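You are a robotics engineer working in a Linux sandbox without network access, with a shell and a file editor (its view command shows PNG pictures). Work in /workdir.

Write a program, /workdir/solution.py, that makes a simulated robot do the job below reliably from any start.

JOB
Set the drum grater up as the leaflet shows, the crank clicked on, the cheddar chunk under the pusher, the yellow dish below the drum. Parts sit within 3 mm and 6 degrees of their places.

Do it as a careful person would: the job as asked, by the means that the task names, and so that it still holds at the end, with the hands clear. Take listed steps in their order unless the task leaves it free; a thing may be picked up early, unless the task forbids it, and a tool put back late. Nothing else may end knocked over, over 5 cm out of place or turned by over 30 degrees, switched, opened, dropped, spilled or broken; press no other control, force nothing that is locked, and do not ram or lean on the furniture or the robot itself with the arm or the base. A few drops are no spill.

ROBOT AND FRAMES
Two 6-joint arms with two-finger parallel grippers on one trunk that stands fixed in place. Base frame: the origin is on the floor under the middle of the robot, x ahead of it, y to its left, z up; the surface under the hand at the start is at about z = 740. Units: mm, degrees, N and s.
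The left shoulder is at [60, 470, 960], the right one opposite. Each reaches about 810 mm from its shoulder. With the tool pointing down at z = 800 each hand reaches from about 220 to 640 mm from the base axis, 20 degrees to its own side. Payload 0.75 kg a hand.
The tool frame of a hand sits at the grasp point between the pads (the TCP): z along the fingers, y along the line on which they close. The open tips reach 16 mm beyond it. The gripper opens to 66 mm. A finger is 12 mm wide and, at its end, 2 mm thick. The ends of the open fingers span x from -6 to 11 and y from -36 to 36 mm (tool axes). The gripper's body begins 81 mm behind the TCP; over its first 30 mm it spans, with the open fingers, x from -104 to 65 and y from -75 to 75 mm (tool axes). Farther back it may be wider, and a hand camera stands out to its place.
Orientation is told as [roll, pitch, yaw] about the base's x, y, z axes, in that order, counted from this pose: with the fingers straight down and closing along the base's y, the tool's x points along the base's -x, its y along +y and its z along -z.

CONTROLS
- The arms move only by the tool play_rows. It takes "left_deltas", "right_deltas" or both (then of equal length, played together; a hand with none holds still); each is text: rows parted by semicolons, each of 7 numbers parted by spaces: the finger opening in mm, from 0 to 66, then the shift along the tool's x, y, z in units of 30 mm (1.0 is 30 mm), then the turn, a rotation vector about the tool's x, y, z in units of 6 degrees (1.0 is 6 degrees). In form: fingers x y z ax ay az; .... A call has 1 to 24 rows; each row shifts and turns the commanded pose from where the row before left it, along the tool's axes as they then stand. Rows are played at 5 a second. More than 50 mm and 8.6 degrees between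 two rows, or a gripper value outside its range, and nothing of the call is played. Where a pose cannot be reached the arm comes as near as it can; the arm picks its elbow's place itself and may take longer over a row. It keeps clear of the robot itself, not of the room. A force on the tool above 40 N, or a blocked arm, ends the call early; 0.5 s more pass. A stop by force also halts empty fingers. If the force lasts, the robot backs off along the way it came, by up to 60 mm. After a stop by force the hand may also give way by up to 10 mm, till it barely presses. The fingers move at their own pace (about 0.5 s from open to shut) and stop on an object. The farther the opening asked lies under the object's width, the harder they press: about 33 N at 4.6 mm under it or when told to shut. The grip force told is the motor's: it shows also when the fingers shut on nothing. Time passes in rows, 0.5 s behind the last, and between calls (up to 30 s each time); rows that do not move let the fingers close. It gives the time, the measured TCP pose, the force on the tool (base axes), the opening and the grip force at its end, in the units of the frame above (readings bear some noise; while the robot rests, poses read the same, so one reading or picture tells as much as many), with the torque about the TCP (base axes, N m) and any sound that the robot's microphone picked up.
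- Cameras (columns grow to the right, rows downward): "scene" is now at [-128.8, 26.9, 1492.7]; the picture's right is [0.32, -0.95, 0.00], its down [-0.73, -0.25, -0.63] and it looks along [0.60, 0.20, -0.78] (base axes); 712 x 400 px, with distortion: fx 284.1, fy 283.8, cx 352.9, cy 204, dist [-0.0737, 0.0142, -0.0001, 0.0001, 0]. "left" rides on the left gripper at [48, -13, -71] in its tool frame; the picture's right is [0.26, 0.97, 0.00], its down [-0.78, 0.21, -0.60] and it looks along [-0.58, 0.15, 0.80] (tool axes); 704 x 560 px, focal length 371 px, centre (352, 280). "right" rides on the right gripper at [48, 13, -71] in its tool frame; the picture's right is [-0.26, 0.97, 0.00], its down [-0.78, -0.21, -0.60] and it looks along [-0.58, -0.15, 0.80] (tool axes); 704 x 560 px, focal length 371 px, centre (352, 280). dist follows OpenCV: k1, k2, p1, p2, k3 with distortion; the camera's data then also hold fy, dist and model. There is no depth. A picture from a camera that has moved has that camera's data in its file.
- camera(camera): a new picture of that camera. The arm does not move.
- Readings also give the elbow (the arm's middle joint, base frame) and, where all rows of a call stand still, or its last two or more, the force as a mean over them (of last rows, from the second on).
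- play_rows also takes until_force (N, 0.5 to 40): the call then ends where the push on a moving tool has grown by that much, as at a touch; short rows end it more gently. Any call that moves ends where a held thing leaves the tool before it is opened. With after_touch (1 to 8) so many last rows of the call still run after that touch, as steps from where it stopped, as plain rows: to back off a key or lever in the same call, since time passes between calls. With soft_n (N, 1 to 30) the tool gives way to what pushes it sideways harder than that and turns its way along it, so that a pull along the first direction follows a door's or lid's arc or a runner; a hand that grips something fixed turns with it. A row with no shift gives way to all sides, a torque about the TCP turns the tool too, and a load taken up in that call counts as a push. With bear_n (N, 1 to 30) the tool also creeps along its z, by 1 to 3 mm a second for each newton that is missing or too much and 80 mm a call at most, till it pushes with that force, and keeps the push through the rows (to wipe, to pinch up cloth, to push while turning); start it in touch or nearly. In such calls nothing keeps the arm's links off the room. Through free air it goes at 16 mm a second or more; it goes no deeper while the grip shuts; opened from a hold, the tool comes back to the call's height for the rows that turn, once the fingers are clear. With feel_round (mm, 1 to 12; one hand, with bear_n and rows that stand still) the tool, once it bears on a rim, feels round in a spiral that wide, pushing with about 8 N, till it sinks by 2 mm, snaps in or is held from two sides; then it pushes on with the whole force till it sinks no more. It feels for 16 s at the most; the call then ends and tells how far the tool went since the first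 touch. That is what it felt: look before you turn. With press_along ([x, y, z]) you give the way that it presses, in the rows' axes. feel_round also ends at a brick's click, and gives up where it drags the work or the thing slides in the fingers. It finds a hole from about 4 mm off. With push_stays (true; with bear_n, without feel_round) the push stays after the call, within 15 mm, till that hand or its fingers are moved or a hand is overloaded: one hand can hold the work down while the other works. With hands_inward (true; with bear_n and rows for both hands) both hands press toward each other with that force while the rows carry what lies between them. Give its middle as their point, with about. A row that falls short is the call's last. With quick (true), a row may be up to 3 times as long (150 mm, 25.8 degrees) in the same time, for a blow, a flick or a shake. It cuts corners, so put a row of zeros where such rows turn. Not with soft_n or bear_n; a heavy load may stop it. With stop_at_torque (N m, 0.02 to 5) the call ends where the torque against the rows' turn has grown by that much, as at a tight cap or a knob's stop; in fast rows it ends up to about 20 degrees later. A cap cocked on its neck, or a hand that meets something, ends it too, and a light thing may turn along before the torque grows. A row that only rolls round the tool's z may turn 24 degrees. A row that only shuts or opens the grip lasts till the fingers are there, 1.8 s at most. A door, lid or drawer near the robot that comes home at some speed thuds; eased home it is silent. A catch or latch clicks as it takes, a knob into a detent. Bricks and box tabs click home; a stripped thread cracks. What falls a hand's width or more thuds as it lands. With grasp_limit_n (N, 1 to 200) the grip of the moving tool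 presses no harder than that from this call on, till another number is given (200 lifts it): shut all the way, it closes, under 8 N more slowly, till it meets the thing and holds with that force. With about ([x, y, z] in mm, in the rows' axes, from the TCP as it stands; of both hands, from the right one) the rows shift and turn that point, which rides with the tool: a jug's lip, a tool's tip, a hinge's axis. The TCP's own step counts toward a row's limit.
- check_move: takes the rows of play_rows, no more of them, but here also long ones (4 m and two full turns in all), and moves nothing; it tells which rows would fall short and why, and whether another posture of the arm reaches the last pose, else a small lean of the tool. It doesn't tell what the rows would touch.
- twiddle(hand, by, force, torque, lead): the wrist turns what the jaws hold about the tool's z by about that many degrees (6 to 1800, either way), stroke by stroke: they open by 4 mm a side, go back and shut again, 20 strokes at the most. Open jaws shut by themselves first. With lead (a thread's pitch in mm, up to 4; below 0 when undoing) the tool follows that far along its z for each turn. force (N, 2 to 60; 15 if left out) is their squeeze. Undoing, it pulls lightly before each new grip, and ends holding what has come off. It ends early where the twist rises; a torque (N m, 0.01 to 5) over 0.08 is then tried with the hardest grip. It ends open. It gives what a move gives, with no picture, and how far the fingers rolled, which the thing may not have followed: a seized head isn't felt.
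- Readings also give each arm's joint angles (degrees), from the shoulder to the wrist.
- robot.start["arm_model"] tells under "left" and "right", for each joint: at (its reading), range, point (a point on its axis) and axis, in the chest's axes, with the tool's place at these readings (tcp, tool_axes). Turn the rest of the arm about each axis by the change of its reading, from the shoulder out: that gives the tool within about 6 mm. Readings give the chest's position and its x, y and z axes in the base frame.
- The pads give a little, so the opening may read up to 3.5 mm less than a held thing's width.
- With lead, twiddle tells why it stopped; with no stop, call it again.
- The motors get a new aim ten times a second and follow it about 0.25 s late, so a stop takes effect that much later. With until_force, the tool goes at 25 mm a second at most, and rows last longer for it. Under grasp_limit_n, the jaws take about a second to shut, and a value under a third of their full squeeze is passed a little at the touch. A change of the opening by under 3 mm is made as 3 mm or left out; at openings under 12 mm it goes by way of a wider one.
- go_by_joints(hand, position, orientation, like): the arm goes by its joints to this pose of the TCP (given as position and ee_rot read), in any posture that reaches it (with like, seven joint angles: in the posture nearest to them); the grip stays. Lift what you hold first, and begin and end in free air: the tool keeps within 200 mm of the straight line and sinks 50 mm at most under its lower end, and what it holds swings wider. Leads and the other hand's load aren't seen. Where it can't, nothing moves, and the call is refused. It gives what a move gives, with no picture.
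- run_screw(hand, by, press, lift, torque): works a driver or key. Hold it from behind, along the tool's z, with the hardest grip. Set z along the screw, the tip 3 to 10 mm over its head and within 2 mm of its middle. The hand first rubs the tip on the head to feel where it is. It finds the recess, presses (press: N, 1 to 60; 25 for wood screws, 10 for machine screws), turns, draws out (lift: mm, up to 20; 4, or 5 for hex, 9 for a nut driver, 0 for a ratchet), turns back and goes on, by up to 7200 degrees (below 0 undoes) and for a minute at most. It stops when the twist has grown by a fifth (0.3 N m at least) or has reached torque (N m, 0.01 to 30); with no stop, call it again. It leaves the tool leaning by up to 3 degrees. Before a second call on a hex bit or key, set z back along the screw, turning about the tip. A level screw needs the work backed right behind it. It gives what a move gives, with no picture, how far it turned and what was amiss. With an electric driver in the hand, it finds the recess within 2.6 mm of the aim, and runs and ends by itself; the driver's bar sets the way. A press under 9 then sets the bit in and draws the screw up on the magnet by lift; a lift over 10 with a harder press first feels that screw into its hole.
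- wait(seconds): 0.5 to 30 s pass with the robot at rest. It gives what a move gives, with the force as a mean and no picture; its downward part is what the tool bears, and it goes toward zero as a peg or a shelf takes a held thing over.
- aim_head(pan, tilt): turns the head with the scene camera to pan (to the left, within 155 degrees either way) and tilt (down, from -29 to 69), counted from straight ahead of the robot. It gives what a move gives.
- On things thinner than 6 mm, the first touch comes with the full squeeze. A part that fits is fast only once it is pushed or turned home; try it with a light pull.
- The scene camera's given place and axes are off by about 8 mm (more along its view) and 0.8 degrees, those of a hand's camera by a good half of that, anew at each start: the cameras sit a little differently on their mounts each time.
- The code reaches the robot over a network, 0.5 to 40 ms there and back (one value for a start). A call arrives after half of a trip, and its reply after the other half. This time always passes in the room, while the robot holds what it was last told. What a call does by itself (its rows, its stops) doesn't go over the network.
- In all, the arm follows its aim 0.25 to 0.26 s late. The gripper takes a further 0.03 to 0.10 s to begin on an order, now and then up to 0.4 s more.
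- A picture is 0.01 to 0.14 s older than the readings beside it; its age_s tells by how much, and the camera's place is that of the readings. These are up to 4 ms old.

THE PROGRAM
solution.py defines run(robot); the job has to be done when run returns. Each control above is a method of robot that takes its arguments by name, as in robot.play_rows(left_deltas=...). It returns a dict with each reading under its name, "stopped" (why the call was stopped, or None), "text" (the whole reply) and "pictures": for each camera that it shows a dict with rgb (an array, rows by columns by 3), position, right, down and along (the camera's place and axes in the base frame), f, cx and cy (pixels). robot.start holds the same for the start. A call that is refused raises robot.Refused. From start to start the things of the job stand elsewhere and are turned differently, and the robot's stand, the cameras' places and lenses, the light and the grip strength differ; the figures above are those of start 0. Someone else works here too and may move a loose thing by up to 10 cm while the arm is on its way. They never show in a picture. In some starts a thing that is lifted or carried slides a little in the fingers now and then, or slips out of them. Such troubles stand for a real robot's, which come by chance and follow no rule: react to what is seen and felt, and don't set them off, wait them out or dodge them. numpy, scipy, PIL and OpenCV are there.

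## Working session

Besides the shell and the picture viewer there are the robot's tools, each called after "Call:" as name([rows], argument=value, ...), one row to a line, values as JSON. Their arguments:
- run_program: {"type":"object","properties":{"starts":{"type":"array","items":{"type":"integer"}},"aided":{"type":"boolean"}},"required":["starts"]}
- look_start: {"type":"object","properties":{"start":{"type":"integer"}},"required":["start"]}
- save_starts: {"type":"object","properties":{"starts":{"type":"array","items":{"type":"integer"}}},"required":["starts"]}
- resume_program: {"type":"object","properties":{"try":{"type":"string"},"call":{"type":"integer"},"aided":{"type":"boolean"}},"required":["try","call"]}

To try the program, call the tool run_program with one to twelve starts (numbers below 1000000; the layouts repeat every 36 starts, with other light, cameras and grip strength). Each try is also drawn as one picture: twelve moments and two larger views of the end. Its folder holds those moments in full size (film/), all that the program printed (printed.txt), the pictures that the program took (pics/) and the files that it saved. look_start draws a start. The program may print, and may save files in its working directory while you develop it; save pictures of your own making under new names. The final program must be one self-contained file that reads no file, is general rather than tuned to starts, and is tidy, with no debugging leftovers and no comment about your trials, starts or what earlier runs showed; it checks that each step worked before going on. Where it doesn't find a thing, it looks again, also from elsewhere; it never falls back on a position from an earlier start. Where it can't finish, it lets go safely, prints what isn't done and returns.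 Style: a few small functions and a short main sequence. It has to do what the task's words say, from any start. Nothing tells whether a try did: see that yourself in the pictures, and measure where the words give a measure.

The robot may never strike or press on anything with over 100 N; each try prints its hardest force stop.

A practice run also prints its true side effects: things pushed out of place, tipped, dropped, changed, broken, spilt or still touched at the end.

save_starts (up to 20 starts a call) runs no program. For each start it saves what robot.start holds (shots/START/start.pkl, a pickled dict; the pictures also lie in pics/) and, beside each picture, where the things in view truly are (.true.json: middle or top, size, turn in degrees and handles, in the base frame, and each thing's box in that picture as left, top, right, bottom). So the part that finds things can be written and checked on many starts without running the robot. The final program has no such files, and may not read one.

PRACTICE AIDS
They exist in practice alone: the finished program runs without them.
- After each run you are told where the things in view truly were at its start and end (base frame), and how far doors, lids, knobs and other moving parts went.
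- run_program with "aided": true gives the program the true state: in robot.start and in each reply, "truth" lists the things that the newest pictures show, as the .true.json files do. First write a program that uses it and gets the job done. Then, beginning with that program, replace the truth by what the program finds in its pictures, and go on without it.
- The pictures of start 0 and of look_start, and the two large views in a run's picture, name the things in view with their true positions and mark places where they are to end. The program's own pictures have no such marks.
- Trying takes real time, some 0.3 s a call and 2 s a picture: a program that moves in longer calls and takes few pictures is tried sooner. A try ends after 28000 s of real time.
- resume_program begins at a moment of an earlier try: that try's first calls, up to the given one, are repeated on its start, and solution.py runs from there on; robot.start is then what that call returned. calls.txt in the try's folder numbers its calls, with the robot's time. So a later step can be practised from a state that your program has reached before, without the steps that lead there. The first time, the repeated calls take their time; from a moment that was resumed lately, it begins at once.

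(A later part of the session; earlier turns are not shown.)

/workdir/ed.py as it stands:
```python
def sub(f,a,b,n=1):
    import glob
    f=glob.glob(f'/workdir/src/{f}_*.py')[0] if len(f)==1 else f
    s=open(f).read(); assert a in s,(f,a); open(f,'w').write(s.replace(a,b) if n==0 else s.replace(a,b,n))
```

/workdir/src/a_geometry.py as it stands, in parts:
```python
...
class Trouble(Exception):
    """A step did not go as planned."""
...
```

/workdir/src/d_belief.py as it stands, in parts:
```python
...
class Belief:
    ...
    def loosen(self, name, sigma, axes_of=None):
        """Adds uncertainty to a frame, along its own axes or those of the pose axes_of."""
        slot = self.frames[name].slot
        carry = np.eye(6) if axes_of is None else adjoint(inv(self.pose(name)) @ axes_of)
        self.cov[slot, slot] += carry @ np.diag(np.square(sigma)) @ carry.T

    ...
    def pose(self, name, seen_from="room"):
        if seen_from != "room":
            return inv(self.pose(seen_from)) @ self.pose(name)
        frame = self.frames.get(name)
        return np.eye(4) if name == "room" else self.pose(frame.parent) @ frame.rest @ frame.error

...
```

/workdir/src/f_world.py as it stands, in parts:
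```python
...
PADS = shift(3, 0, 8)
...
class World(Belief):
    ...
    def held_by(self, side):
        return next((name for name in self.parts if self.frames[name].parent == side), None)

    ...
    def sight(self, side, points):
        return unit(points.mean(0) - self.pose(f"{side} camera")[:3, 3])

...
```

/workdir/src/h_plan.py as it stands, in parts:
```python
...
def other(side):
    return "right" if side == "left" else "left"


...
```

```bash
cd /workdir && cat src/l_site.py src/g_finding.py
```

```text
# ----------------------------------------------------------------------------------------------------------------- site

FOOTPRINT = SHAPES["base"].corners[SHAPES["base"].corners[:, 2] == 0]
FEET = grid([-70, 70], [-30, 30], 0)


def shaft_side(base):
    """The hand on whose side the drum's shaft will stand out."""
    return "left" if base[1, 0] > 0 else "right"


def ghosts_before(name, base):
    """The parts that the grater consists of when it is this part's turn."""
    stack = list(stack_on(base).items())
    return stack[:[part for part, _ in stack].index(name)]


def site_cost(world, base):
    """How hard the hardest of the steps that are left would be with the base at this pose."""
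    stack, worst, shaft = stack_on(base), 0, list(SIDES).index(shaft_side(base))
    for name in world.undone:
        grasps, entry = grasps_of(name), stack[SEATS[name].host][:3, :3] @ SEATS[name].entry
        obstacles = Obstacles(world, world.parts, ghosts=ghosts_before(name, base))
        costs = grasp_costs(world, obstacles, grasps[grasps.seats], stack[name][None], entry).min((1, 2))
        worst = max(worst, {"crank": costs[shaft], "drum": costs[1 - shaft]}.get(name, costs.min()))
    return worst


def choose_way(world):
    """Poses that lead the base by a short way to a site where both hands can work well; just its own if that will do."""
    now = world.pose("base")
    if site_cost(world, now) < 2.5:
        return now[None]
    yaw, shares = np.degrees(np.arctan2(now[1, 0], now[0, 0])), np.linspace(0, 1, 9)
    fixtures, ways = cKDTree(world.fixtures), []
    parts = {name: cKDTree(world.points(name, 200)[:, :2]) for name in world.loose}
    edge = MIDDLE[0] - world.margins[top_cells(MIDDLE)]
    for x, y, heading in grid(np.arange(edge + 175, 541, 25), [-40, -10, 20, 50], [-105, -90, -75, 75, 90, 105]):
        step = (shift(x, y) @ turn(z=heading) @ shift(-40) - now)[:2, 3]
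        swing = (heading - yaw + 180) % 360 - 180
        for power in (1, 2.5):
            way = shift(*np.outer(step, 1 - (1 - shares) ** power)) @ now @ turn(z=swing * shares ** power)
            feet = placed(way, FOOTPRINT)
            room = np.minimum(fixtures.query(feet)[0], world.margins[top_cells(feet)]).min(1)
            if room.min() >= min(20, room[0] - 1):
                met = sum(tree.query(feet[..., :2])[0].min() < 25 for tree in parts.values())
                ways.append((norm(step) / 100 + abs(swing) / 60 + met + abs(abs(heading) - 90) / 40, way))
    tried = []
    for _, way in sorted(ways, key=lambda entry: entry[0])[:24]:
        tried.append((site_cost(world, way[-1]), way))
        if tried[-1][0] < 1.8:
            break
    return min(tried, key=lambda entry: entry[0], default=(0, now[None]))[1]


def in_the_way(world, name, way):
    """Whether a part lies where the base passes or the grater grows, or will be hard to reach behind that."""
    ghosts = ghosts_before(name, way[-1])
    swept = np.concatenate([placed(pose, SHAPES[part].surface[0][:1500]) for part, pose in ghosts[1:] + [("base", at) for at in way]])
    if len(way) > 1 and cKDTree(swept).query(world.points(name, 300))[0].min() < 20:
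        return True
    now, later = (first_grasps(world, name, obstacles, None)[1].min()
                  for obstacles in (Obstacles(world, [name]), Obstacles(world, world.parts, ghosts=ghosts)))
    return later > now + 1.5


def haul(rig, side, way):
    """Pulls the held base along the way, step by step and as hard as it turns out to need."""
    world, arm, effort, load = rig.world, rig.arms[side], 8, np.zeros(6)
    way, hold = np.concatenate([between(a, b, np.linspace(0, 1, 8)) for a, b in zip(way, way[1:])]), world.pose(side, "base")
    for _ in range(60):
        feet = placed(world.pose("base"), FEET)
        pulls = (placed(way, FEET) - feet) * [1, 1, 0]
        lags = norm(pulls, axis=2).mean(1)
        if lags[-1] < 7 or effort > 28:
            break
        ahead = np.flatnonzero(lags < lags.min() + 12)[-1]
        q, points = world.joints_for(side, way[ahead] @ hold), placed(world.pose("room", side), feet)
        need = effort * np.mean([torques(q, pull, point) for pull, point in zip(unit(pulls[ahead]), points)], 0)
        ramp = zip(np.linspace(arm.goal, q, 5)[1:], np.linspace(load, need, 5)[1:])
        rig.play({side: [arm.row(posture, load=share) for posture, share in ramp]})
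        gained = ((placed(world.pose("base"), FEET) - feet) * unit(pulls[ahead])).sum(1).mean()
        effort, load = effort + np.clip(0.3 * (lags[ahead] - gained) - 1, -4, 2.5), need
    ramp = zip(np.linspace(arm.goal, world.joints[side], 5), np.linspace(load, 0, 5))
    rig.play({side: [arm.row(posture, True, share) for posture, share in ramp]})


def drag(rig, way):
    """Pinches the base, low down, by its socket or its ring and takes it as far along the way as one hold allows."""
    world, stops = rig.world, np.arange(1, len(way))
    grasps, costs = first_grasps(world, "base", Obstacles(world, ["base"]), None)
    ways = way[np.minimum(np.arange(len(way)), stops[:, None])]
    move = plan_guide(world, "base", grasps[np.isfinite(costs).any(0)], ways, -1.5 * stops)
    park(rig, other(move.side))
    grasp = replace(move.grasp, pose=shift(z=-3.5) @ move.grasp.pose)
    pinch(rig, "base", move.side, grasp)
    world.take("base", move.side, grasp)
    haul(rig, move.side, way[:stops[move.index] + 1])
    release_base(rig, move.side)
    watch(rig, move.side, world.points("base", 100), "base")


def release_base(rig, side):
    rig.follow(side, [rig.world.joints[side]])
    rig.world.attach("base", "room")
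    rig.world.loosen("base", [4, 4, 4, 4, 4, 8])
    rig.world.stand("base")
    withdraw(rig, side)


def make_room(rig, ghosts, names):
    """Sets aside the first of these parts that a hand can take; gives its name."""
    for name in names:
        try:
            set_aside(rig, name, ghosts)
            return name
        except Stuck as stuck:
            if rig.grasps:
                raise Trouble(stuck) from stuck
    raise Stuck("cannot make room")


def neighbours(world, places, but=()):
    """The loose parts near some places, the nearest first."""
    distances = {name: cdist(world.points(name, 50), places).min() for name in world.loose if name not in but}
    return [name for name in sorted(distances, key=distances.get) if distances[name] < 170]


def prepare(rig):
    """Brings the base to a good site, and the parts that would be in the way or out of reach to better places."""
    world, way, moved = rig.world, choose_way(rig.world), []
    for _ in range(20):
        ghosts = [*stack_on(way[-1]).items(), *(("base", pose) for pose in way)]
        blockers = [name for name in world.loose if name not in moved and in_the_way(world, name, way)]
        if not blockers and len(way) == 1:
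            return
        try:
            if blockers:
                moved.append(make_room(rig, ghosts, blockers))
            else:
                drag(rig, way)
                way, moved = choose_way(world), []
        except Stuck:
            places = [world.points(name, 50).mean(0) for name in blockers or ["base"]]
            moved.append(make_room(rig, ghosts, neighbours(world, places, moved + blockers)))
    raise Trouble("cannot bring the base to a good site")


# -------------------------------------------------------------------------------------------------------------- finding

COLOURS = {  # mean and spread of a picture's tones, counted from those of the table
    "wood": ((-0.05, -0.02, 0), (0.3, 0.14, 0.03)), "any": ((-0.5, -0.1, -0.05), (0.8, 0.6, 0.25)),
    "teal": ((-0.3, -1.05, 0.25), (0.5, 0.35, 0.13)), "yellow": ((-0.15, 0.45, 0.27), (0.4, 0.25, 0.1)),
    "orange": ((-0.25, 0.6, 0.17), (0.5, 0.35, 0.1)), "white": ((0.15, -0.45, -0.055), (0.4, 0.25, 0.03)),
    "steel": ((-0.3, -0.13, -0.04), (0.3, 0.2, 0.035)), "clear": ((-0.3, -0.33, 0), (0.3, 0.17, 0.035))}
SIGHTS = (turn(z=137.508 * np.arange(200)) @ turn(y=np.degrees(np.arccos(np.linspace(-0.995, 0.995, 200)))))
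CELL = 6
TOP_X, TOP_Y = np.arange(200, 860, CELL), np.arange(-420, 620, CELL)
TOP = grid(TOP_X, TOP_Y, TABLE)
IN_REACH = (TOP[:, 0] < 770) & (np.hypot(TOP[:, 0] - 60, np.abs(TOP[:, 1]) - 470) < 790)
FOUND = 0.5
SEARCH_ORDER = "base", "housing", "dish", "drum", "cheddar", "pusher", "column", "crank", "chute"


@cache
def aspects(name):
    """For each line of sight to a part: points on its edges, their directions, points on its faces, their colours."""
    shape, found = SHAPES[name], []
    surface, faces = (values[:250] for values in shape.surface)
    colours = np.array([list(COLOURS).index(colour) for colour in shape.colours[faces]])
    for view in inv(shift(*shape.centre) @ SIGHTS @ shift(z=-300 - 3 * shape.radius)):
        points, directions = outline(shape, view, 120)
        edges = np.linspace(0, len(points) - 1, 44).astype(int)
        spots = np.resize(np.flatnonzero(~behind_faces(placed(view, surface), placed(view, shape.faces))), 20)
        found.append((points[edges], directions[edges], surface[spots], colours[spots]))
    return [np.array(values) for values in zip(*found)]


@cache
def tumbles_of(name):
    """Grounded poses with every side of a part up, in one of which it lies if it has fallen against something."""
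    poses = []
    for pose in inv(SIGHTS):
        if all((SYMMETRIES[name][:, :3, :3] @ pose[2, :3] @ known[2, :3]).max() < 0.98 for known in poses):
            poses.append(grounded(name, pose))
    return np.array(poses)


def turned(name, rest):
    """A part's rest at all the turns about the vertical in which it looks different."""
    period = 360 / (rest[2, :3] @ SYMMETRIES[name][:, :3, :3] @ rest[2, :3] > 0.99).sum()
    count = round(period / min(700 / SHAPES[name].radius, 15))
    return turn(z=np.arange(count) * period / count) @ rest


def top_cells(points):
    """Which of the places on the table's top lie under the points."""
    x, y = (np.clip(np.rint((points[..., k] - marks[0]) / CELL), 0, len(marks) - 1) for k, marks in enumerate((TOP_X, TOP_Y)))
    return (x * len(TOP_Y) + y).astype(int)


def pooled(results):
    """Weighted mean of the values from several views, drawn toward zero where few of them count."""
    return sum(values * weights for values, weights in results) / (sum(weights for _, weights in results) + 0.5)


def spread_out(points, costs, count, spacing):
    """The cheapest points that keep some distance from each other."""
    chosen = []
    while len(chosen) < count and np.isfinite(costs).any():
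        chosen.append(points[np.argmin(costs)])
        costs = np.where(norm(points - chosen[-1], axis=1) < spacing, np.inf, costs)
    return np.reshape(chosen, (-1, 3))


def table_edge(wood, inward):
    """How far each place lies inside the straight edge, facing about this way, that best parts wood from the rest."""
    depths = turn(z=inward + np.arange(-6, 6.1, 0.5))[:, :3, 0] @ TOP.T
    order = np.argsort(-depths)
    angle, rank = np.unravel_index(wood[order].cumsum(1).argmax(), order.shape)
    return depths[angle] - depths[angle, order[angle, rank]]


class View:
    """A picture of the table, with how well each pixel suits each colour and where the robot hides the table."""

    def __init__(self, world, picture):
        self.picture, eye = picture, inv(world.pose(picture.camera))
        self.open = self.clear = np.ones((1, *picture.rgb.shape[:2]), np.uint8)
        for side in SIDES:
            if picture.camera.startswith(side):
                for face in picture.project(placed(world.pose(side, picture.camera), fingers(world.gaps[side], 2.5).faces)):
                    cv2.fillConvexPoly(self.open[0], face.astype(np.int32), 0)
                continue
            for ball, radius in zip(placed(eye, world.balls(side)), BALL_RADII + 8):
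                if ball[2] > 2 * radius:
                    cv2.circle(self.open[0], picture.project(ball).astype(int).tolist(), int(radius * picture.f / ball[2]), 0, -1)
        middle = placed(eye, grid(np.arange(340, 640, 10), np.arange(-170, 360, 10), TABLE))
        wood = picture.read(picture.tones[None], 0, picture.project(middle[self.shows(middle)]))
        tones = picture.tones - np.median(wood if len(wood) > 20 else picture.tones.reshape(-1, 3), 0)
        odds = np.array([np.exp(-0.5 * cv2.transform(np.square((tones - np.float32(mean)) / np.float32(spread)), np.ones((1, 3))))
                         / float(np.prod(spread)) for mean, spread in COLOURS.values()])
        odds[0] *= 3
        self.tints = odds / (odds[0] + odds[1] + odds * (np.arange(len(odds)) > 1)[:, None, None] + 1e-9)

    def mask(self, things):
        """From now on, leaves out the pixels that show these things, which are given with their poses in the camera."""
        self.clear = self.open.copy()
        for name, view in things:
            corners = placed(view, SHAPES[name].corners)
            if corners[:, 2].min() > 20:
                hull = cv2.convexHull(self.picture.project(corners).astype(np.int32))
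                cv2.fillConvexPoly(self.clear[0], hull, 0)
                cv2.polylines(self.clear[0], [hull], True, 0, 9)

    def shows(self, points):
        """Which points, given in the camera's frame, fall on pixels that show neither the robot nor masked things."""
        return self.picture.covers(points) & (self.picture.read(self.clear, 0, self.picture.project(points)) > 0)

    def blobs(self, name, points):
        """How much more the pixels at some points suit a part's colours than those round them."""
        tints = self.tints[[list(COLOURS).index(colour) for colour in set(SHAPES[name].colours)]].max(0)
        size = int(0.8 * SHAPES[name].radius * self.picture.f / np.median(points[:, 2]).clip(300))
        contrast = cv2.blur(tints, (size, size)) - cv2.blur(tints, (4 * size, 4 * size))
        return self.picture.read(contrast[None], 0, self.picture.project(points))

    def likeness(self, name, views, nudges):
        """How well a thing's edges and colours match at each pose with each nudge, and the share of it that shows."""
        picture, centres = self.picture, placed(views, SHAPES[name].centre[None])
        sights = np.einsum("nab,na->nb", views[:, :3, :3], centres[:, 0])
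        points, directions, spots, colours = (values[(sights @ SIGHTS[:, :3, 2].T).argmax(1)] for values in aspects(name))
        steps = picture.project(centres + nudges) - picture.project(centres)

        def matches(maps, layers, seen):
            shown = self.shows(seen)
            values = maps.take(picture.index(layers, picture.project(seen))[:, None]
                               + np.rint(steps).clip(-99, 99).astype(int) @ [[1], [picture.size[0]]], mode="clip")
            return (values @ shown[..., None])[..., 0] / (shown.sum(1, keepdims=True) + 1), shown.mean(1, keepdims=True)

        edges, share = matches(picture.edge_maps[1], edge_layers(picture.edge_pixels(views, points, directions)[1]),
                               placed(views, points))
        return edges + 0.5 * matches(self.tints, colours, placed(views, spots))[0], share


class Survey:
    """Pictures of the table from several places, and the search for things in them."""

    def __init__(self, world, pictures, spots):
        self.world, self.spots, self.leaflets = world, spots, np.zeros((0, 4, 4))
        self.views = [View(world, picture) for picture in world.replay(pictures)]

    def eyes(self, count=None, but=()):
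        """The first views, with the leaflets and all but some parts masked, each with the room's pose in its camera."""
        world, eyes = self.world, []
        things = [(name, world.pose(name)) for name in world.parts if name not in but]
        things += [("leaflet", pose) for pose in self.leaflets]
        for picture, view in zip(world.replay([view.picture for view in self.views[:count]]), self.views):
            eyes.append((view, inv(world.pose(picture.camera))))
            view.mask([(name, eyes[-1][1] @ pose) for name, pose in things])
        return eyes

    def vacant(self, points, margin=5):
        """Which points lie neither under a leaflet nor behind it."""
        across, behind, _ = placed(inv(self.leaflets), points).T
        return ((np.abs(across) > 210 + margin) | (behind < -margin)).all(-1)

    def track(self, world, name, count=None):
        """Fits a part to the first views and gives the mean quality, which is drawn down if few of them show it."""
        fits = [world.track(name, picture) for picture in world.replay([view.picture for view in self.views[:count]])]
        fits = [fit for fit in fits if fit is not None]
        return (sum(fits) + 0.15) / (len(fits) + 0.5)

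    def places(self, name, eyes, height, count, room):
        """Places on the table, with so much room round them, where a part's colours stand out at this height."""
        centres, taken = TOP + [0, 0, height], Obstacles(self.world, self.world.borne_by(name))
        hints = pooled([(view.blobs(name, seen := placed(eye, centres)), view.shows(seen)) for view, eye in eyes])
        return spread_out(TOP, -hints * IN_REACH * self.vacant(TOP) * (taken.rough[taken.cells(centres)] > room), count, 22)

    def guesses(self, name, eyes, propped):
        """Batches of poses that are worth a trial."""
        if name == "leaflet":
            feet = grid(np.arange(580, 820, 35), np.arange(-250, 900, 35), TABLE)
            return [shift(*feet[self.vacant(feet, 150)].T) @ turn(z=angle) for angle in np.arange(-130, -50, 2.5)]
        centre = SHAPES[name].centre[None]
        if propped:
            places = self.places(name, eyes, placed(tumbles_of(name), centre)[..., 2].mean() + 5, 8, 0)
            return [(shift(*places.T)[:, None] @ turned(name, rest)).reshape(-1, 4, 4) for rest in tumbles_of(name)]
        return [shift(*place) @ turned(name, rest) for rest in rests_of(name)
                for place in self.places(name, eyes, placed(rest, centre)[0, 2], self.spots, 12)]

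    def candidates(self, name, eyes, propped):
        """A few unlike poses in which a thing matches the views best."""
        shape, poses, scores, best = SHAPES[name], [], [], []
        nudges = grid(*[np.arange(-12, 13, 6)] * 2, [2, 15]) if propped else grid(*[np.arange(-15, 16, 5)] * 2, 0)
        for batch in self.guesses(name, eyes, propped):
            merit = pooled([view.likeness(name, eye @ batch, nudges @ eye[:3, :3].T) for view, eye in eyes])
            poses.append(shift(*nudges[merit.argmax(1)].T) @ batch)
            scores.append(merit.max(1))
        poses, scores, probes = np.concatenate(poses), np.concatenate(scores), shape.centre + 0.5 * shape.radius * np.eye(3)
        least = 0.8 * scores.max()
        while len(best) < (16 if propped else 6) and scores.max() > least:
            best.append(poses[scores.argmax()])
            for twin in placed(best[-1] @ SYMMETRIES[name], probes):
                scores[norm(placed(poses, probes) - twin, axis=2).max(1) < 8 + 0.2 * shape.radius] = 0
        return best

    def polish(self, name, eyes, pose, sigma):
        """The pose, within sigma of the given one, whose edges all views together show best."""
        middle, sights = shift(*placed(pose, SHAPES[name].centre[None])[0]), []
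        for view, eye in eyes:
            points, directions = outline(SHAPES[name], eye @ pose, 90)
            if (shown := view.shows(placed(eye @ pose, points))).any():
                sights.append((view.picture, eye @ middle, points[shown], directions[shown], shown.mean()))

        def score(steps, wide):
            return pooled([(picture.edge_support(at @ steps @ inv(middle) @ pose, points, directions, wide).mean(1), share)
                           for picture, at, points, directions, share in sights])

        return middle @ se3(search_twist(score, np.diag(np.square(sigma)), 600)) @ inv(middle) @ pose

    def locate(self, name, searched=None, checked=None, propped=False):
        """The quality of a thing's best fit, and a copy of the world with it there; so many views are searched and checked."""
        eyes = self.eyes(searched, self.world.borne_by(name) + ["base"] * propped)
        sigma, fits = np.array([5, 5, 5, 8, 8, 8] if propped else [4, 4, 0.5, 0.5, 0.5, 7]), [(0, None)]
        for pose in self.candidates(name, eyes, propped):
            for share in () if searched else (1, 0.5):
                pose = self.polish(name, eyes, pose, share * sigma)
            trial = deepcopy(self.world)
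            trial.add_part(name, pose, [1] * 6)
            trial.loosen(name, [15, 15, 1, 1, 1, 5] if searched else 0.5 * sigma, trial.middle(name))
            trial.stand(name, 4)
            fits.append((self.track(trial, name, checked), trial))
        return max(fits, key=lambda fit: fit[0])

    def find_leaflets(self):
        self.leaflets = self.leaflets[:0]
        for _ in range(2):
            quality, found = self.locate("leaflet", 1, 1)
            if quality < FOUND:
                return
            self.leaflets = np.r_[self.leaflets, [found.pose("leaflet")]]

    def map_table(self):
        """Notes how far each place is from the table's edge, and what stands on the table besides the parts."""
        world, heights = self.world, np.array([0, 7, 15, 23, 31])
        cells = TOP + np.outer(heights, [0, 0, 1])[:, None]
        shown = bare = 0
        for view, eye in self.eyes():
            picture, seen = view.picture, placed(eye, cells)
            counts = view.shows(seen)
            shown, bare = shown + counts, bare + (counts & (picture.read(view.tints, 0, picture.project(seen)) > 0.4))
        wood, (x, y, _) = bare[0] - 0.75 * shown[0], TOP.T
        world.margins = np.minimum(table_edge(wood * ((x < 360) & (np.abs(y - 80) < 230)), 0),
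                                   table_edge(wood * ((y < -100) & (np.abs(x - 470) < 180)), 90))
        clutter = cells[1:][(shown[1:] >= 3) & (bare[1:] == 0) & (world.margins > 20)]
        world.fixtures = np.concatenate([clutter, *placed(self.leaflets, SHAPES["leaflet"].surface[0][::2])])

    def confirm(self, name):
        """How well a part fits where it was; from a good fit the world learns."""
        trial = deepcopy(self.world)
        if trial.frames[name].parent == "room":
            trial.set_down(name, within=4)
        elif name == "crank":
            trial.read_turn(name, [view.picture for view in self.views])
        quality = self.track(trial, name)
        if quality > FOUND:
            self.world.adopt(trial)
        return quality

    def search(self, name, least, propped):
        """Takes a part to be where it fits best, if that fit is good enough; gives its quality, or else zero."""
        quality, found = self.locate(name, None if self.world.parts else 1, propped=propped)
        if quality > least + 0.1 * propped:
            self.world.adopt(found)
            return quality
        return 0

    def find_parts(self):
        """Confirms the known parts and searches for the others; gives those that are nowhere to be seen."""
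        world, doubts = self.world, {}
        self.find_leaflets()
        for name in SEARCH_ORDER:
            quality = self.confirm(name) if name in world.parts else 0
            if quality > FOUND:
                continue
            if name in world.parts and world.frames[name].parent != "room":
                self.search(name, max(FOUND + 0.1, quality + 0.25), False)
            elif quality := self.search(name, FOUND, False):
                doubts[name] = quality
            elif name == "base":
                return [name]
            else:
                world.forget(name)
                doubts[name] = FOUND - 0.05
        for name, quality in doubts.items():
            if quality < 0.62 and name != "base":
                self.search(name, quality, True)
        self.find_leaflets()
        self.map_table()
        return [name for name in SEARCH_ORDER if name not in world.parts]
```

```bash
cd /workdir && cat > /tmp/e1.py <<'EOF'
from ed import sub
sub('l', '''[4, 4, 4, 4, 4, 8])''', '''[8, 8, 4, 4, 4, 15])''')
sub('f', '''    def seat(self, name, seat):''', '''    def slacken(self, side, slide):
        """Allows for the held part having slid between the pads by about so many mm."""
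        self.loosen(self.held_by(side), [slide, 0.2, slide, 0.5, 2.5 * slide, 0.5], self.pose(side) @ PADS)

    def seat(self, name, seat):''')
sub('k', '''        trial.loosen(name, [slide, 0.2, slide, 0.5, 2.5 * slide, 0.5], world.pose(side) @ PADS)
''', '''        trial.slacken(side, slide)
''')
sub('k', '''        unlike.append(rig.world.sight(side, points))
    raise Trouble(f"cannot make out''', '''        if rig.world.held_by(other(side)) in missing:
            rig.world.slacken(other(side), 6)
        unlike.append(rig.world.sight(side, points))
    raise Trouble(f"cannot make out''')
EOF
PYTHONPATH=. python3 /tmp/e1.py && cat build.sh dev/common.py dev/exp.py dev/main.py say.py drops.py && cat dry.py | head -80
```

```text
#!/bin/bash
cd /workdir
if [ -z "$1" ]; then cat src/[a-z]_*.py > solution.py; else cat src/[a-z]_*.py dev/common.py dev/exp.py dev/$1.py > solution.py; fi
python3 -m py_compile solution.py && wc -l solution.py
# ===== DEV =====
import pickle, time, traceback, sys
np.set_printoptions(precision=2,suppress=True,linewidth=200)
NAMES={'grater base':'base','grater housing':'housing','shredding drum':'drum','grater column':'column','cheddar chunk':'cheddar','food pusher':'pusher','feed chute':'chute','yellow dish':'dish','grater crank':'crank'}
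def truthpose(t):
    n=NAMES[t['name']]; c=np.array(t['centre'])
    if n=='crank': return shift(*c)@turn(z=t['yaw'])@turn(x=t['tilt'])@shift(-33.5,0,-23)
    return shift(c[0],c[1],740)@turn(z=t['yaw'])
LOG=dict(calls=[],pics=[],tracks=[],marks=[],truth={})
def snap(w): return dict({k:(v.copy() if hasattr(v,'copy') else v) for k,v in w.__dict__.items() if k not in('frames','fixtures','margins')},margins=w.margins,frames={n:(f.parent,f.slot,f.rest.copy(),f.error.copy()) for n,f in w.frames.items()})
def unsnap(w,s):
    w.__dict__.update({k:(v.copy() if hasattr(v,'copy') else v) for k,v in s.items()}); w.frames={n:Frame(*f) for n,f in s['frames'].items()}; return w
class Spy:
    def __init__(s,robot): s.r=robot; s.start=robot.start; s.Refused=robot.Refused; s.n=0; s.note(robot.start)
    def note(s,r):
        for t in r.get('truth') or []: LOG['truth'][t['name']]=t
    def __getattr__(s,name):
        def call(**kw):
            s.n+=1; r=getattr(s.r,name)(**kw); s.note(r)
            LOG['calls'].append((s.n,name,kw,{k:v for k,v in r.items() if k!='pictures'}))
            if r.get('pictures'): s.shot={c:{k:v for k,v in p.items() if k!='rgb'} for c,p in r['pictures'].items()}
            return r
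        return call
_picture=Rig.picture
def picture(self,camera,shot=None):
    p=_picture(self,camera,shot); p.n=self.robot.n if shot is None else 0
    LOG['pics'].append(dict(n=p.n,camera=camera,shot=self.robot.shot[camera] if shot is None else {k:v for k,v in shot.items() if k!='rgb'},world=snap(self.world))); p.k=len(LOG['pics'])-1
    return p
Rig.picture=picture
_track=World.track
def track(self,name,pic,*a,**k):
    q=_track(self,name,pic,*a,**k); LOG['tracks'].append((pic.k,name,q,self.pose(name,pic.camera))); return q
World.track=track
def mark(rig,label):
    LOG['marks'].append(dict(label=label,n=rig.robot.n,world=snap(rig.world),fixtures=rig.world.fixtures.astype(np.float32),arms={h:dict(a.__dict__) for h,a in rig.arms.items()},grasps={h:vars(g) for h,g in rig.grasps.items()},clicked=rig.clicked))
    hush(f"[{rig.robot.n} t={rig.reply['t']:.0f}] == {label}")
def restore(rig,run,label):
    import glob
    m=[m for m in pickle.load(open(glob.glob(f'/workdir/runs/{run}*')[-1]+'/log.pkl','rb'))['marks'] if m['label']==label or m['n']==label][-1]
    unsnap(rig.world,m['world']); rig.world.fixtures=m['fixtures'].astype(float); rig.grasps={h:Grasp(**g) for h,g in m['grasps'].items()}; rig.clicked=m['clicked']
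    for h in SIDES: rig.arms[h].__dict__.update(m['arms'][h])
    rig.robot.n=m['n']
main_run=run
def run(robot):
    spy=Spy(robot); t=time.process_time()
    try: dev(spy)
    except Exception: traceback.print_exc(file=sys.stdout)
    finally: LOG['cpu']=time.process_time()-t; pickle.dump(LOG,open('log.pkl','wb'))
def resume(robot,run,label):
    rig=Rig(robot); restore(rig,run,label); return rig
def f1(a): return ' '.join(f'{x:.1f}' for x in np.ravel(a))
def trace(owner,name,after):
    f=owner[name] if isinstance(owner,dict) else getattr(owner,name)
    def g(*a,**k):
        r=f(*a,**k); after(r,*a,**k); return r
    if isinstance(owner,dict): owner[name]=g
    else: setattr(owner,name,g)
def hush(*a): LOG.setdefault('say',[]).append(' '.join(map(str,a)))
_print=print
def print(*a,**k):
    _print(*a,**k); hush('PRINT',len(LOG['calls']),*a)
    if sys.exc_info()[0] and not issubclass(sys.exc_info()[0],Trouble): _print(traceback.format_exc()); hush(traceback.format_exc())
say=print
G=globals()
def tiltof(M): return int(np.degrees(np.arccos(np.clip(-M[2,2],-1,1))))
def planned(T,w,n,*a,**k): hush('plan',n,T.side,T.index,'tilt',tiltof(w.pose(n)@T.grasp.pose),tiltof(T.pose@T.grasp.pose),'w',T.grasp.width,'sk',T.grasp.skew,'at',f1(T.grasp.pose[:3,3]),'to',T.pose[:3,3].round())
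for n in ('plan_transfer','plan_aside'): trace(G,n,planned)
trace(G,'plan_guide',lambda T,w,n,*a,**k: hush('guide',n,T.side,T.index,'tilt',tiltof(T.pose@T.grasp.pose),'sk',T.grasp.skew))
def held(r,rig,h):
    n=rig.world.held_by(h); hush(f' [{rig.robot.n}] hold',n,r,f'{rig.world.gaps[h]:.1f} q{LOG["tracks"][-1][2] or 0:.2f}',f1(log6(inv(PADS)@rig.world.pose(n,h)@rig.grasps[h].pose@PADS)))
trace(G,'check_hold',held)
def seatoff(f): return f1(log6(inv(f.seat.pose)@f.rig.world.pose(f.name,f.seat.host)))
trace(Fitting,'stroke',lambda r,f,end,force: hush(f'  [{f.rig.robot.n}] stroke {end:.1f} F{force}:',seatoff(f),'|',f1(f.rig.reply[f.side+'_force'])))
trace(Fitting,'line_up',lambda r,f: hush(f' [{f.rig.robot.n}] lined',seatoff(f),'sd',f1(np.sqrt(np.diag(f.rig.world.relative(f.name,f.seat.host)[2])))))
trace(Fitting,'draw_out',lambda r,f: hush(f' [{f.rig.robot.n}] DRAWN OUT',f.name))
def seated(r,rig,n,h): hush(f' [{rig.robot.n}] seated',n,f1(log6(inv(rig.world.nearest_seat(n).pose)@rig.world.pose(n,SEATS[n].host)))); mark(rig,n)
trace(G,'check_seat',seated)
trace(G,'survey',lambda r,rig: (hush('parts',{n:(rig.world.frames[n].parent[:3],*rig.world.pose(n)[:3,3].round().astype(int).tolist()) for n in rig.world.parts}),mark(rig,'survey')))
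trace(G,'put_down',lambda r,rig,*a: mark(rig,'down'))
trace(G,'fetch',lambda r,rig,n,*a: mark(rig,'fetched '+n))
trace(G,'drag',lambda r,rig,way: (hush('dragged',f1(log6(inv(way[-1])@rig.world.pose('base')))),mark(rig,'dragged')))
trace(G,'turn_drum',lambda r,rig,a: (hush('turned by',round(a,1),'now',round(crank_angle(rig.world),1)),mark(rig,'turned')))
trace(G,'hang_crank',lambda r,rig: (hush('hangs',round(crank_angle(rig.world),1)),mark(rig,'crank')))
trace(G,'haul',lambda r,rig,h,way: hush(f' [{rig.robot.n}] hauled',f1(log6(inv(way[-1])@rig.world.pose('base')))))
trace(World,'read_turn',lambda r,w,n,p: hush('  turn',n,f'lead {r:.0f}'))
_play=Rig.play
def play(self,rows,**o):
    try: _play(self,rows,**o)
    finally:
        extra=[l for l in self.reply['text'].split('\n') if 'stops so far' not in l and not l.startswith(('t:','left_','right_','chest','head','left joints','right joints'))]
        if extra or self.reply['stopped']: hush(f'[{self.robot.n}] TEXT',self.reply['stopped'],'|'.join(extra)[:300])
Rig.play=play
def carry_on(rig):
    try: empty_hands(rig); assemble(rig)
    except Trouble as e: print('first:',e)
    if not set_up_grater(rig): give_up(rig)
def dev(robot): main_run(robot)
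import sys,pickle,glob
L=pickle.load(open(glob.glob(f'/workdir/runs/{sys.argv[1]}*')[-1]+'/log.pkl','rb'))
S=L.get('say',[]); a=sys.argv[2:]
if a and a[0]=='-s': S=[s for s in S if 'stroke' not in s]; a=a[1:]
if a: S=S[slice(*[int(x) if x else None for x in a[0].split(':')])]
print('\n'.join(S))
from lib import *
for r in sorted(glob.glob('/workdir/runs/0*')):
    if r.split('/')[-1]<sys.argv[1]: continue
    try: L=loadlog(r)
    except Exception: continue
    C={n:(name,kw,x) for n,name,kw,x in L['calls']}
    for n,(name,kw,x) in C.items():
        if 'left the tool' in (x.get('stopped') or ''):
            side='left' if 'left hand' in x['stopped'] else 'right'
            p=[p for p in L['pics'] if p['n']<n][-1]; w=unsnap(World(),p['world']); held=w.held_by(side)
            m=n
            while m>0 and not (m in C and 'grasp_limit_n' in C[m][1]): m-=1
            if m==0: continue
            after=[k for k in L['marks'] if k['n']>n and k['label']=='survey']
            print(r.split('/')[-1],n,side,held,x['stopped'][11:17],'dt',round(x['t']-C[m][2]['t'],1),'calls since grip',n-m,'grip',C[m][2][side+'_grip_force'],'at',np.round(x[side+'_position']),'gap',x[side+'_finger_gap'],[l for l in x['text'].split('\n') if 'heard' in l], 'lands',[(n2,unsnap(World(),after[0]['world']).pose(n2)[:3,2:].T.round(1).tolist()) for n2 in [held] if held and after])
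# offline dry run: python3 dry.py layouts...
from lib import *
import traceback
W=pickle.load(open('/workdir/W.pkl','rb'))
def mkworld(s):
    d=W[s]; w=World(); w.set_arms(dict(PARK),{h:66 for h in SIDES})
    for n,p in d['parts'].items(): w.add_part(n,p,[.3]*6)
    w.fixtures,w.margins=d['fixtures'],d['margins']
    if not len(d['leaflets']): w.fixtures=np.r_[w.fixtures,placed(shift({24:660,33:755}[s],20,740)@turn(z=-90),SHAPES['leaflet'].surface[0][::2])]
    return w
class Fake(Rig):
    def __init__(s,w): s.world=w; s.grasps={}; s.clicked=False; s.arms={h:Arm(w.joints[h]) for h in SIDES}; s.newest=None; s.calls=0; s.rows=0
    def play(s,rows,**o):
        s.calls+=1; s.rows+=len(next(iter(rows.values())))
        s.world.set_arms({h:s.arms[h].goal for h in rows},{h:(s.arms[h].opening or s.grasps[h].width) for h in rows}); s.clicked|=len(rows)==2
    def picture(s,c,shot=None):
        import types; s.calls+=1; s.newest=types.SimpleNamespace(joints=s.world.joints,gaps=s.world.gaps)
World.track=lambda *a,**k: .9
World.read_turn=lambda *a: 99
G=sys.modules['lib'].__dict__; LOG=[]
def wrap(n,f):
    g=G[n]
    def h(*a,**k):
        try: r=g(*a,**k)
        except Trouble as e: LOG.append(f'!{n}' if n in('fetch','drag','turn_drum','hold_drum') else ''); raise
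        LOG.append(f(r,*a,**k)); return r
    G[n]=h
def sock(M): return f"{(M@shift(40))[0,3]:.0f},{(M@shift(40))[1,3]:.0f},{np.degrees(np.arctan2(M[1,0],M[0,0])):.0f}"
wrap('pick',lambda r,rig,n,h,g: n[:3]+h[0].upper()); wrap('set_aside',lambda *a:'>'); wrap('drag',lambda r,rig,w:f"DRAG({sock(rig.world.pose('base'))})"); wrap('turn_drum',lambda *a:'TURN'); wrap('fetch',lambda *a:''); wrap('hold_drum',lambda *a:'')
if __name__=='__main__':
  for s in map(int,sys.argv[1:]):
    LOG.clear(); rig=Fake(mkworld(s)); t=time.time(); s0=sock(rig.world.pose('base'))
    try: prepare(rig); LOG.append('|'); assemble(rig); res='ok'
    except Trouble as e: res=f'FAIL {e} @'+'/'.join(f.name for f in traceback.extract_tb(e.__traceback__)[1:] if f.name!='h')
    print(s,s0,res,' '.join(filter(None,LOG)).replace(' >','>'),f'calls {rig.calls} {time.time()-t:.0f}s',flush=True)
```

```bash
cd /workdir && ./build.sh main && sed -i 's/s.grasps={}; s.clicked=False;/s.grasps={}; s.clicked=False; s.last_pinch=[];/' dry.py && export OMP_NUM_THREADS=1 && (python3 dry.py 0 4 9 16 > /tmp/d1.txt 2>&1 & python3 dry.py 3 28 33 35 > /tmp/d2.txt 2>&1; wait); cat /tmp/d1.txt /tmp/d2.txt | cut -c1-330
```

```text
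2337 solution.py
0 545,31,99 ok | colL houL druL druR craR craL cheR chuR chuL pusR disL disR calls 313 24s
4 321,-59,179 ok | colR houL druL druL craR craL craL cheL chuR pusR disL calls 292 14s
9 629,-6,0 ok colL> DRAG(548,21,79) | colL houL houR druL druL druR craR craR craL cheR chuR pusR disL disR calls 381 41s
16 474,77,102 ok | colL houL druL druL druR craL craL craL cheR cheL chuR pusL disL disR calls 342 20s
3 516,48,-74 ok DRAG(508,50,-90) | colL houL houL druL druL craR craR craR cheL chuL pusR disL calls 322 22s
28 619,157,25 ok craR> chuL> DRAG(530,50,-90) | colL houL druL druL craR !fetch pusL> craR craR craR cheR cheL chuL pusL disL calls 403 37s
33 584,-103,-90 ok | colR houL houR druL druL druL craR craR craR cheR cheR chuR pusR disL calls 340 22s
35 417,73,164 ok | colR houL druL druR craR craL craR craL cheR chuR pusR disL calls 312 22s
```

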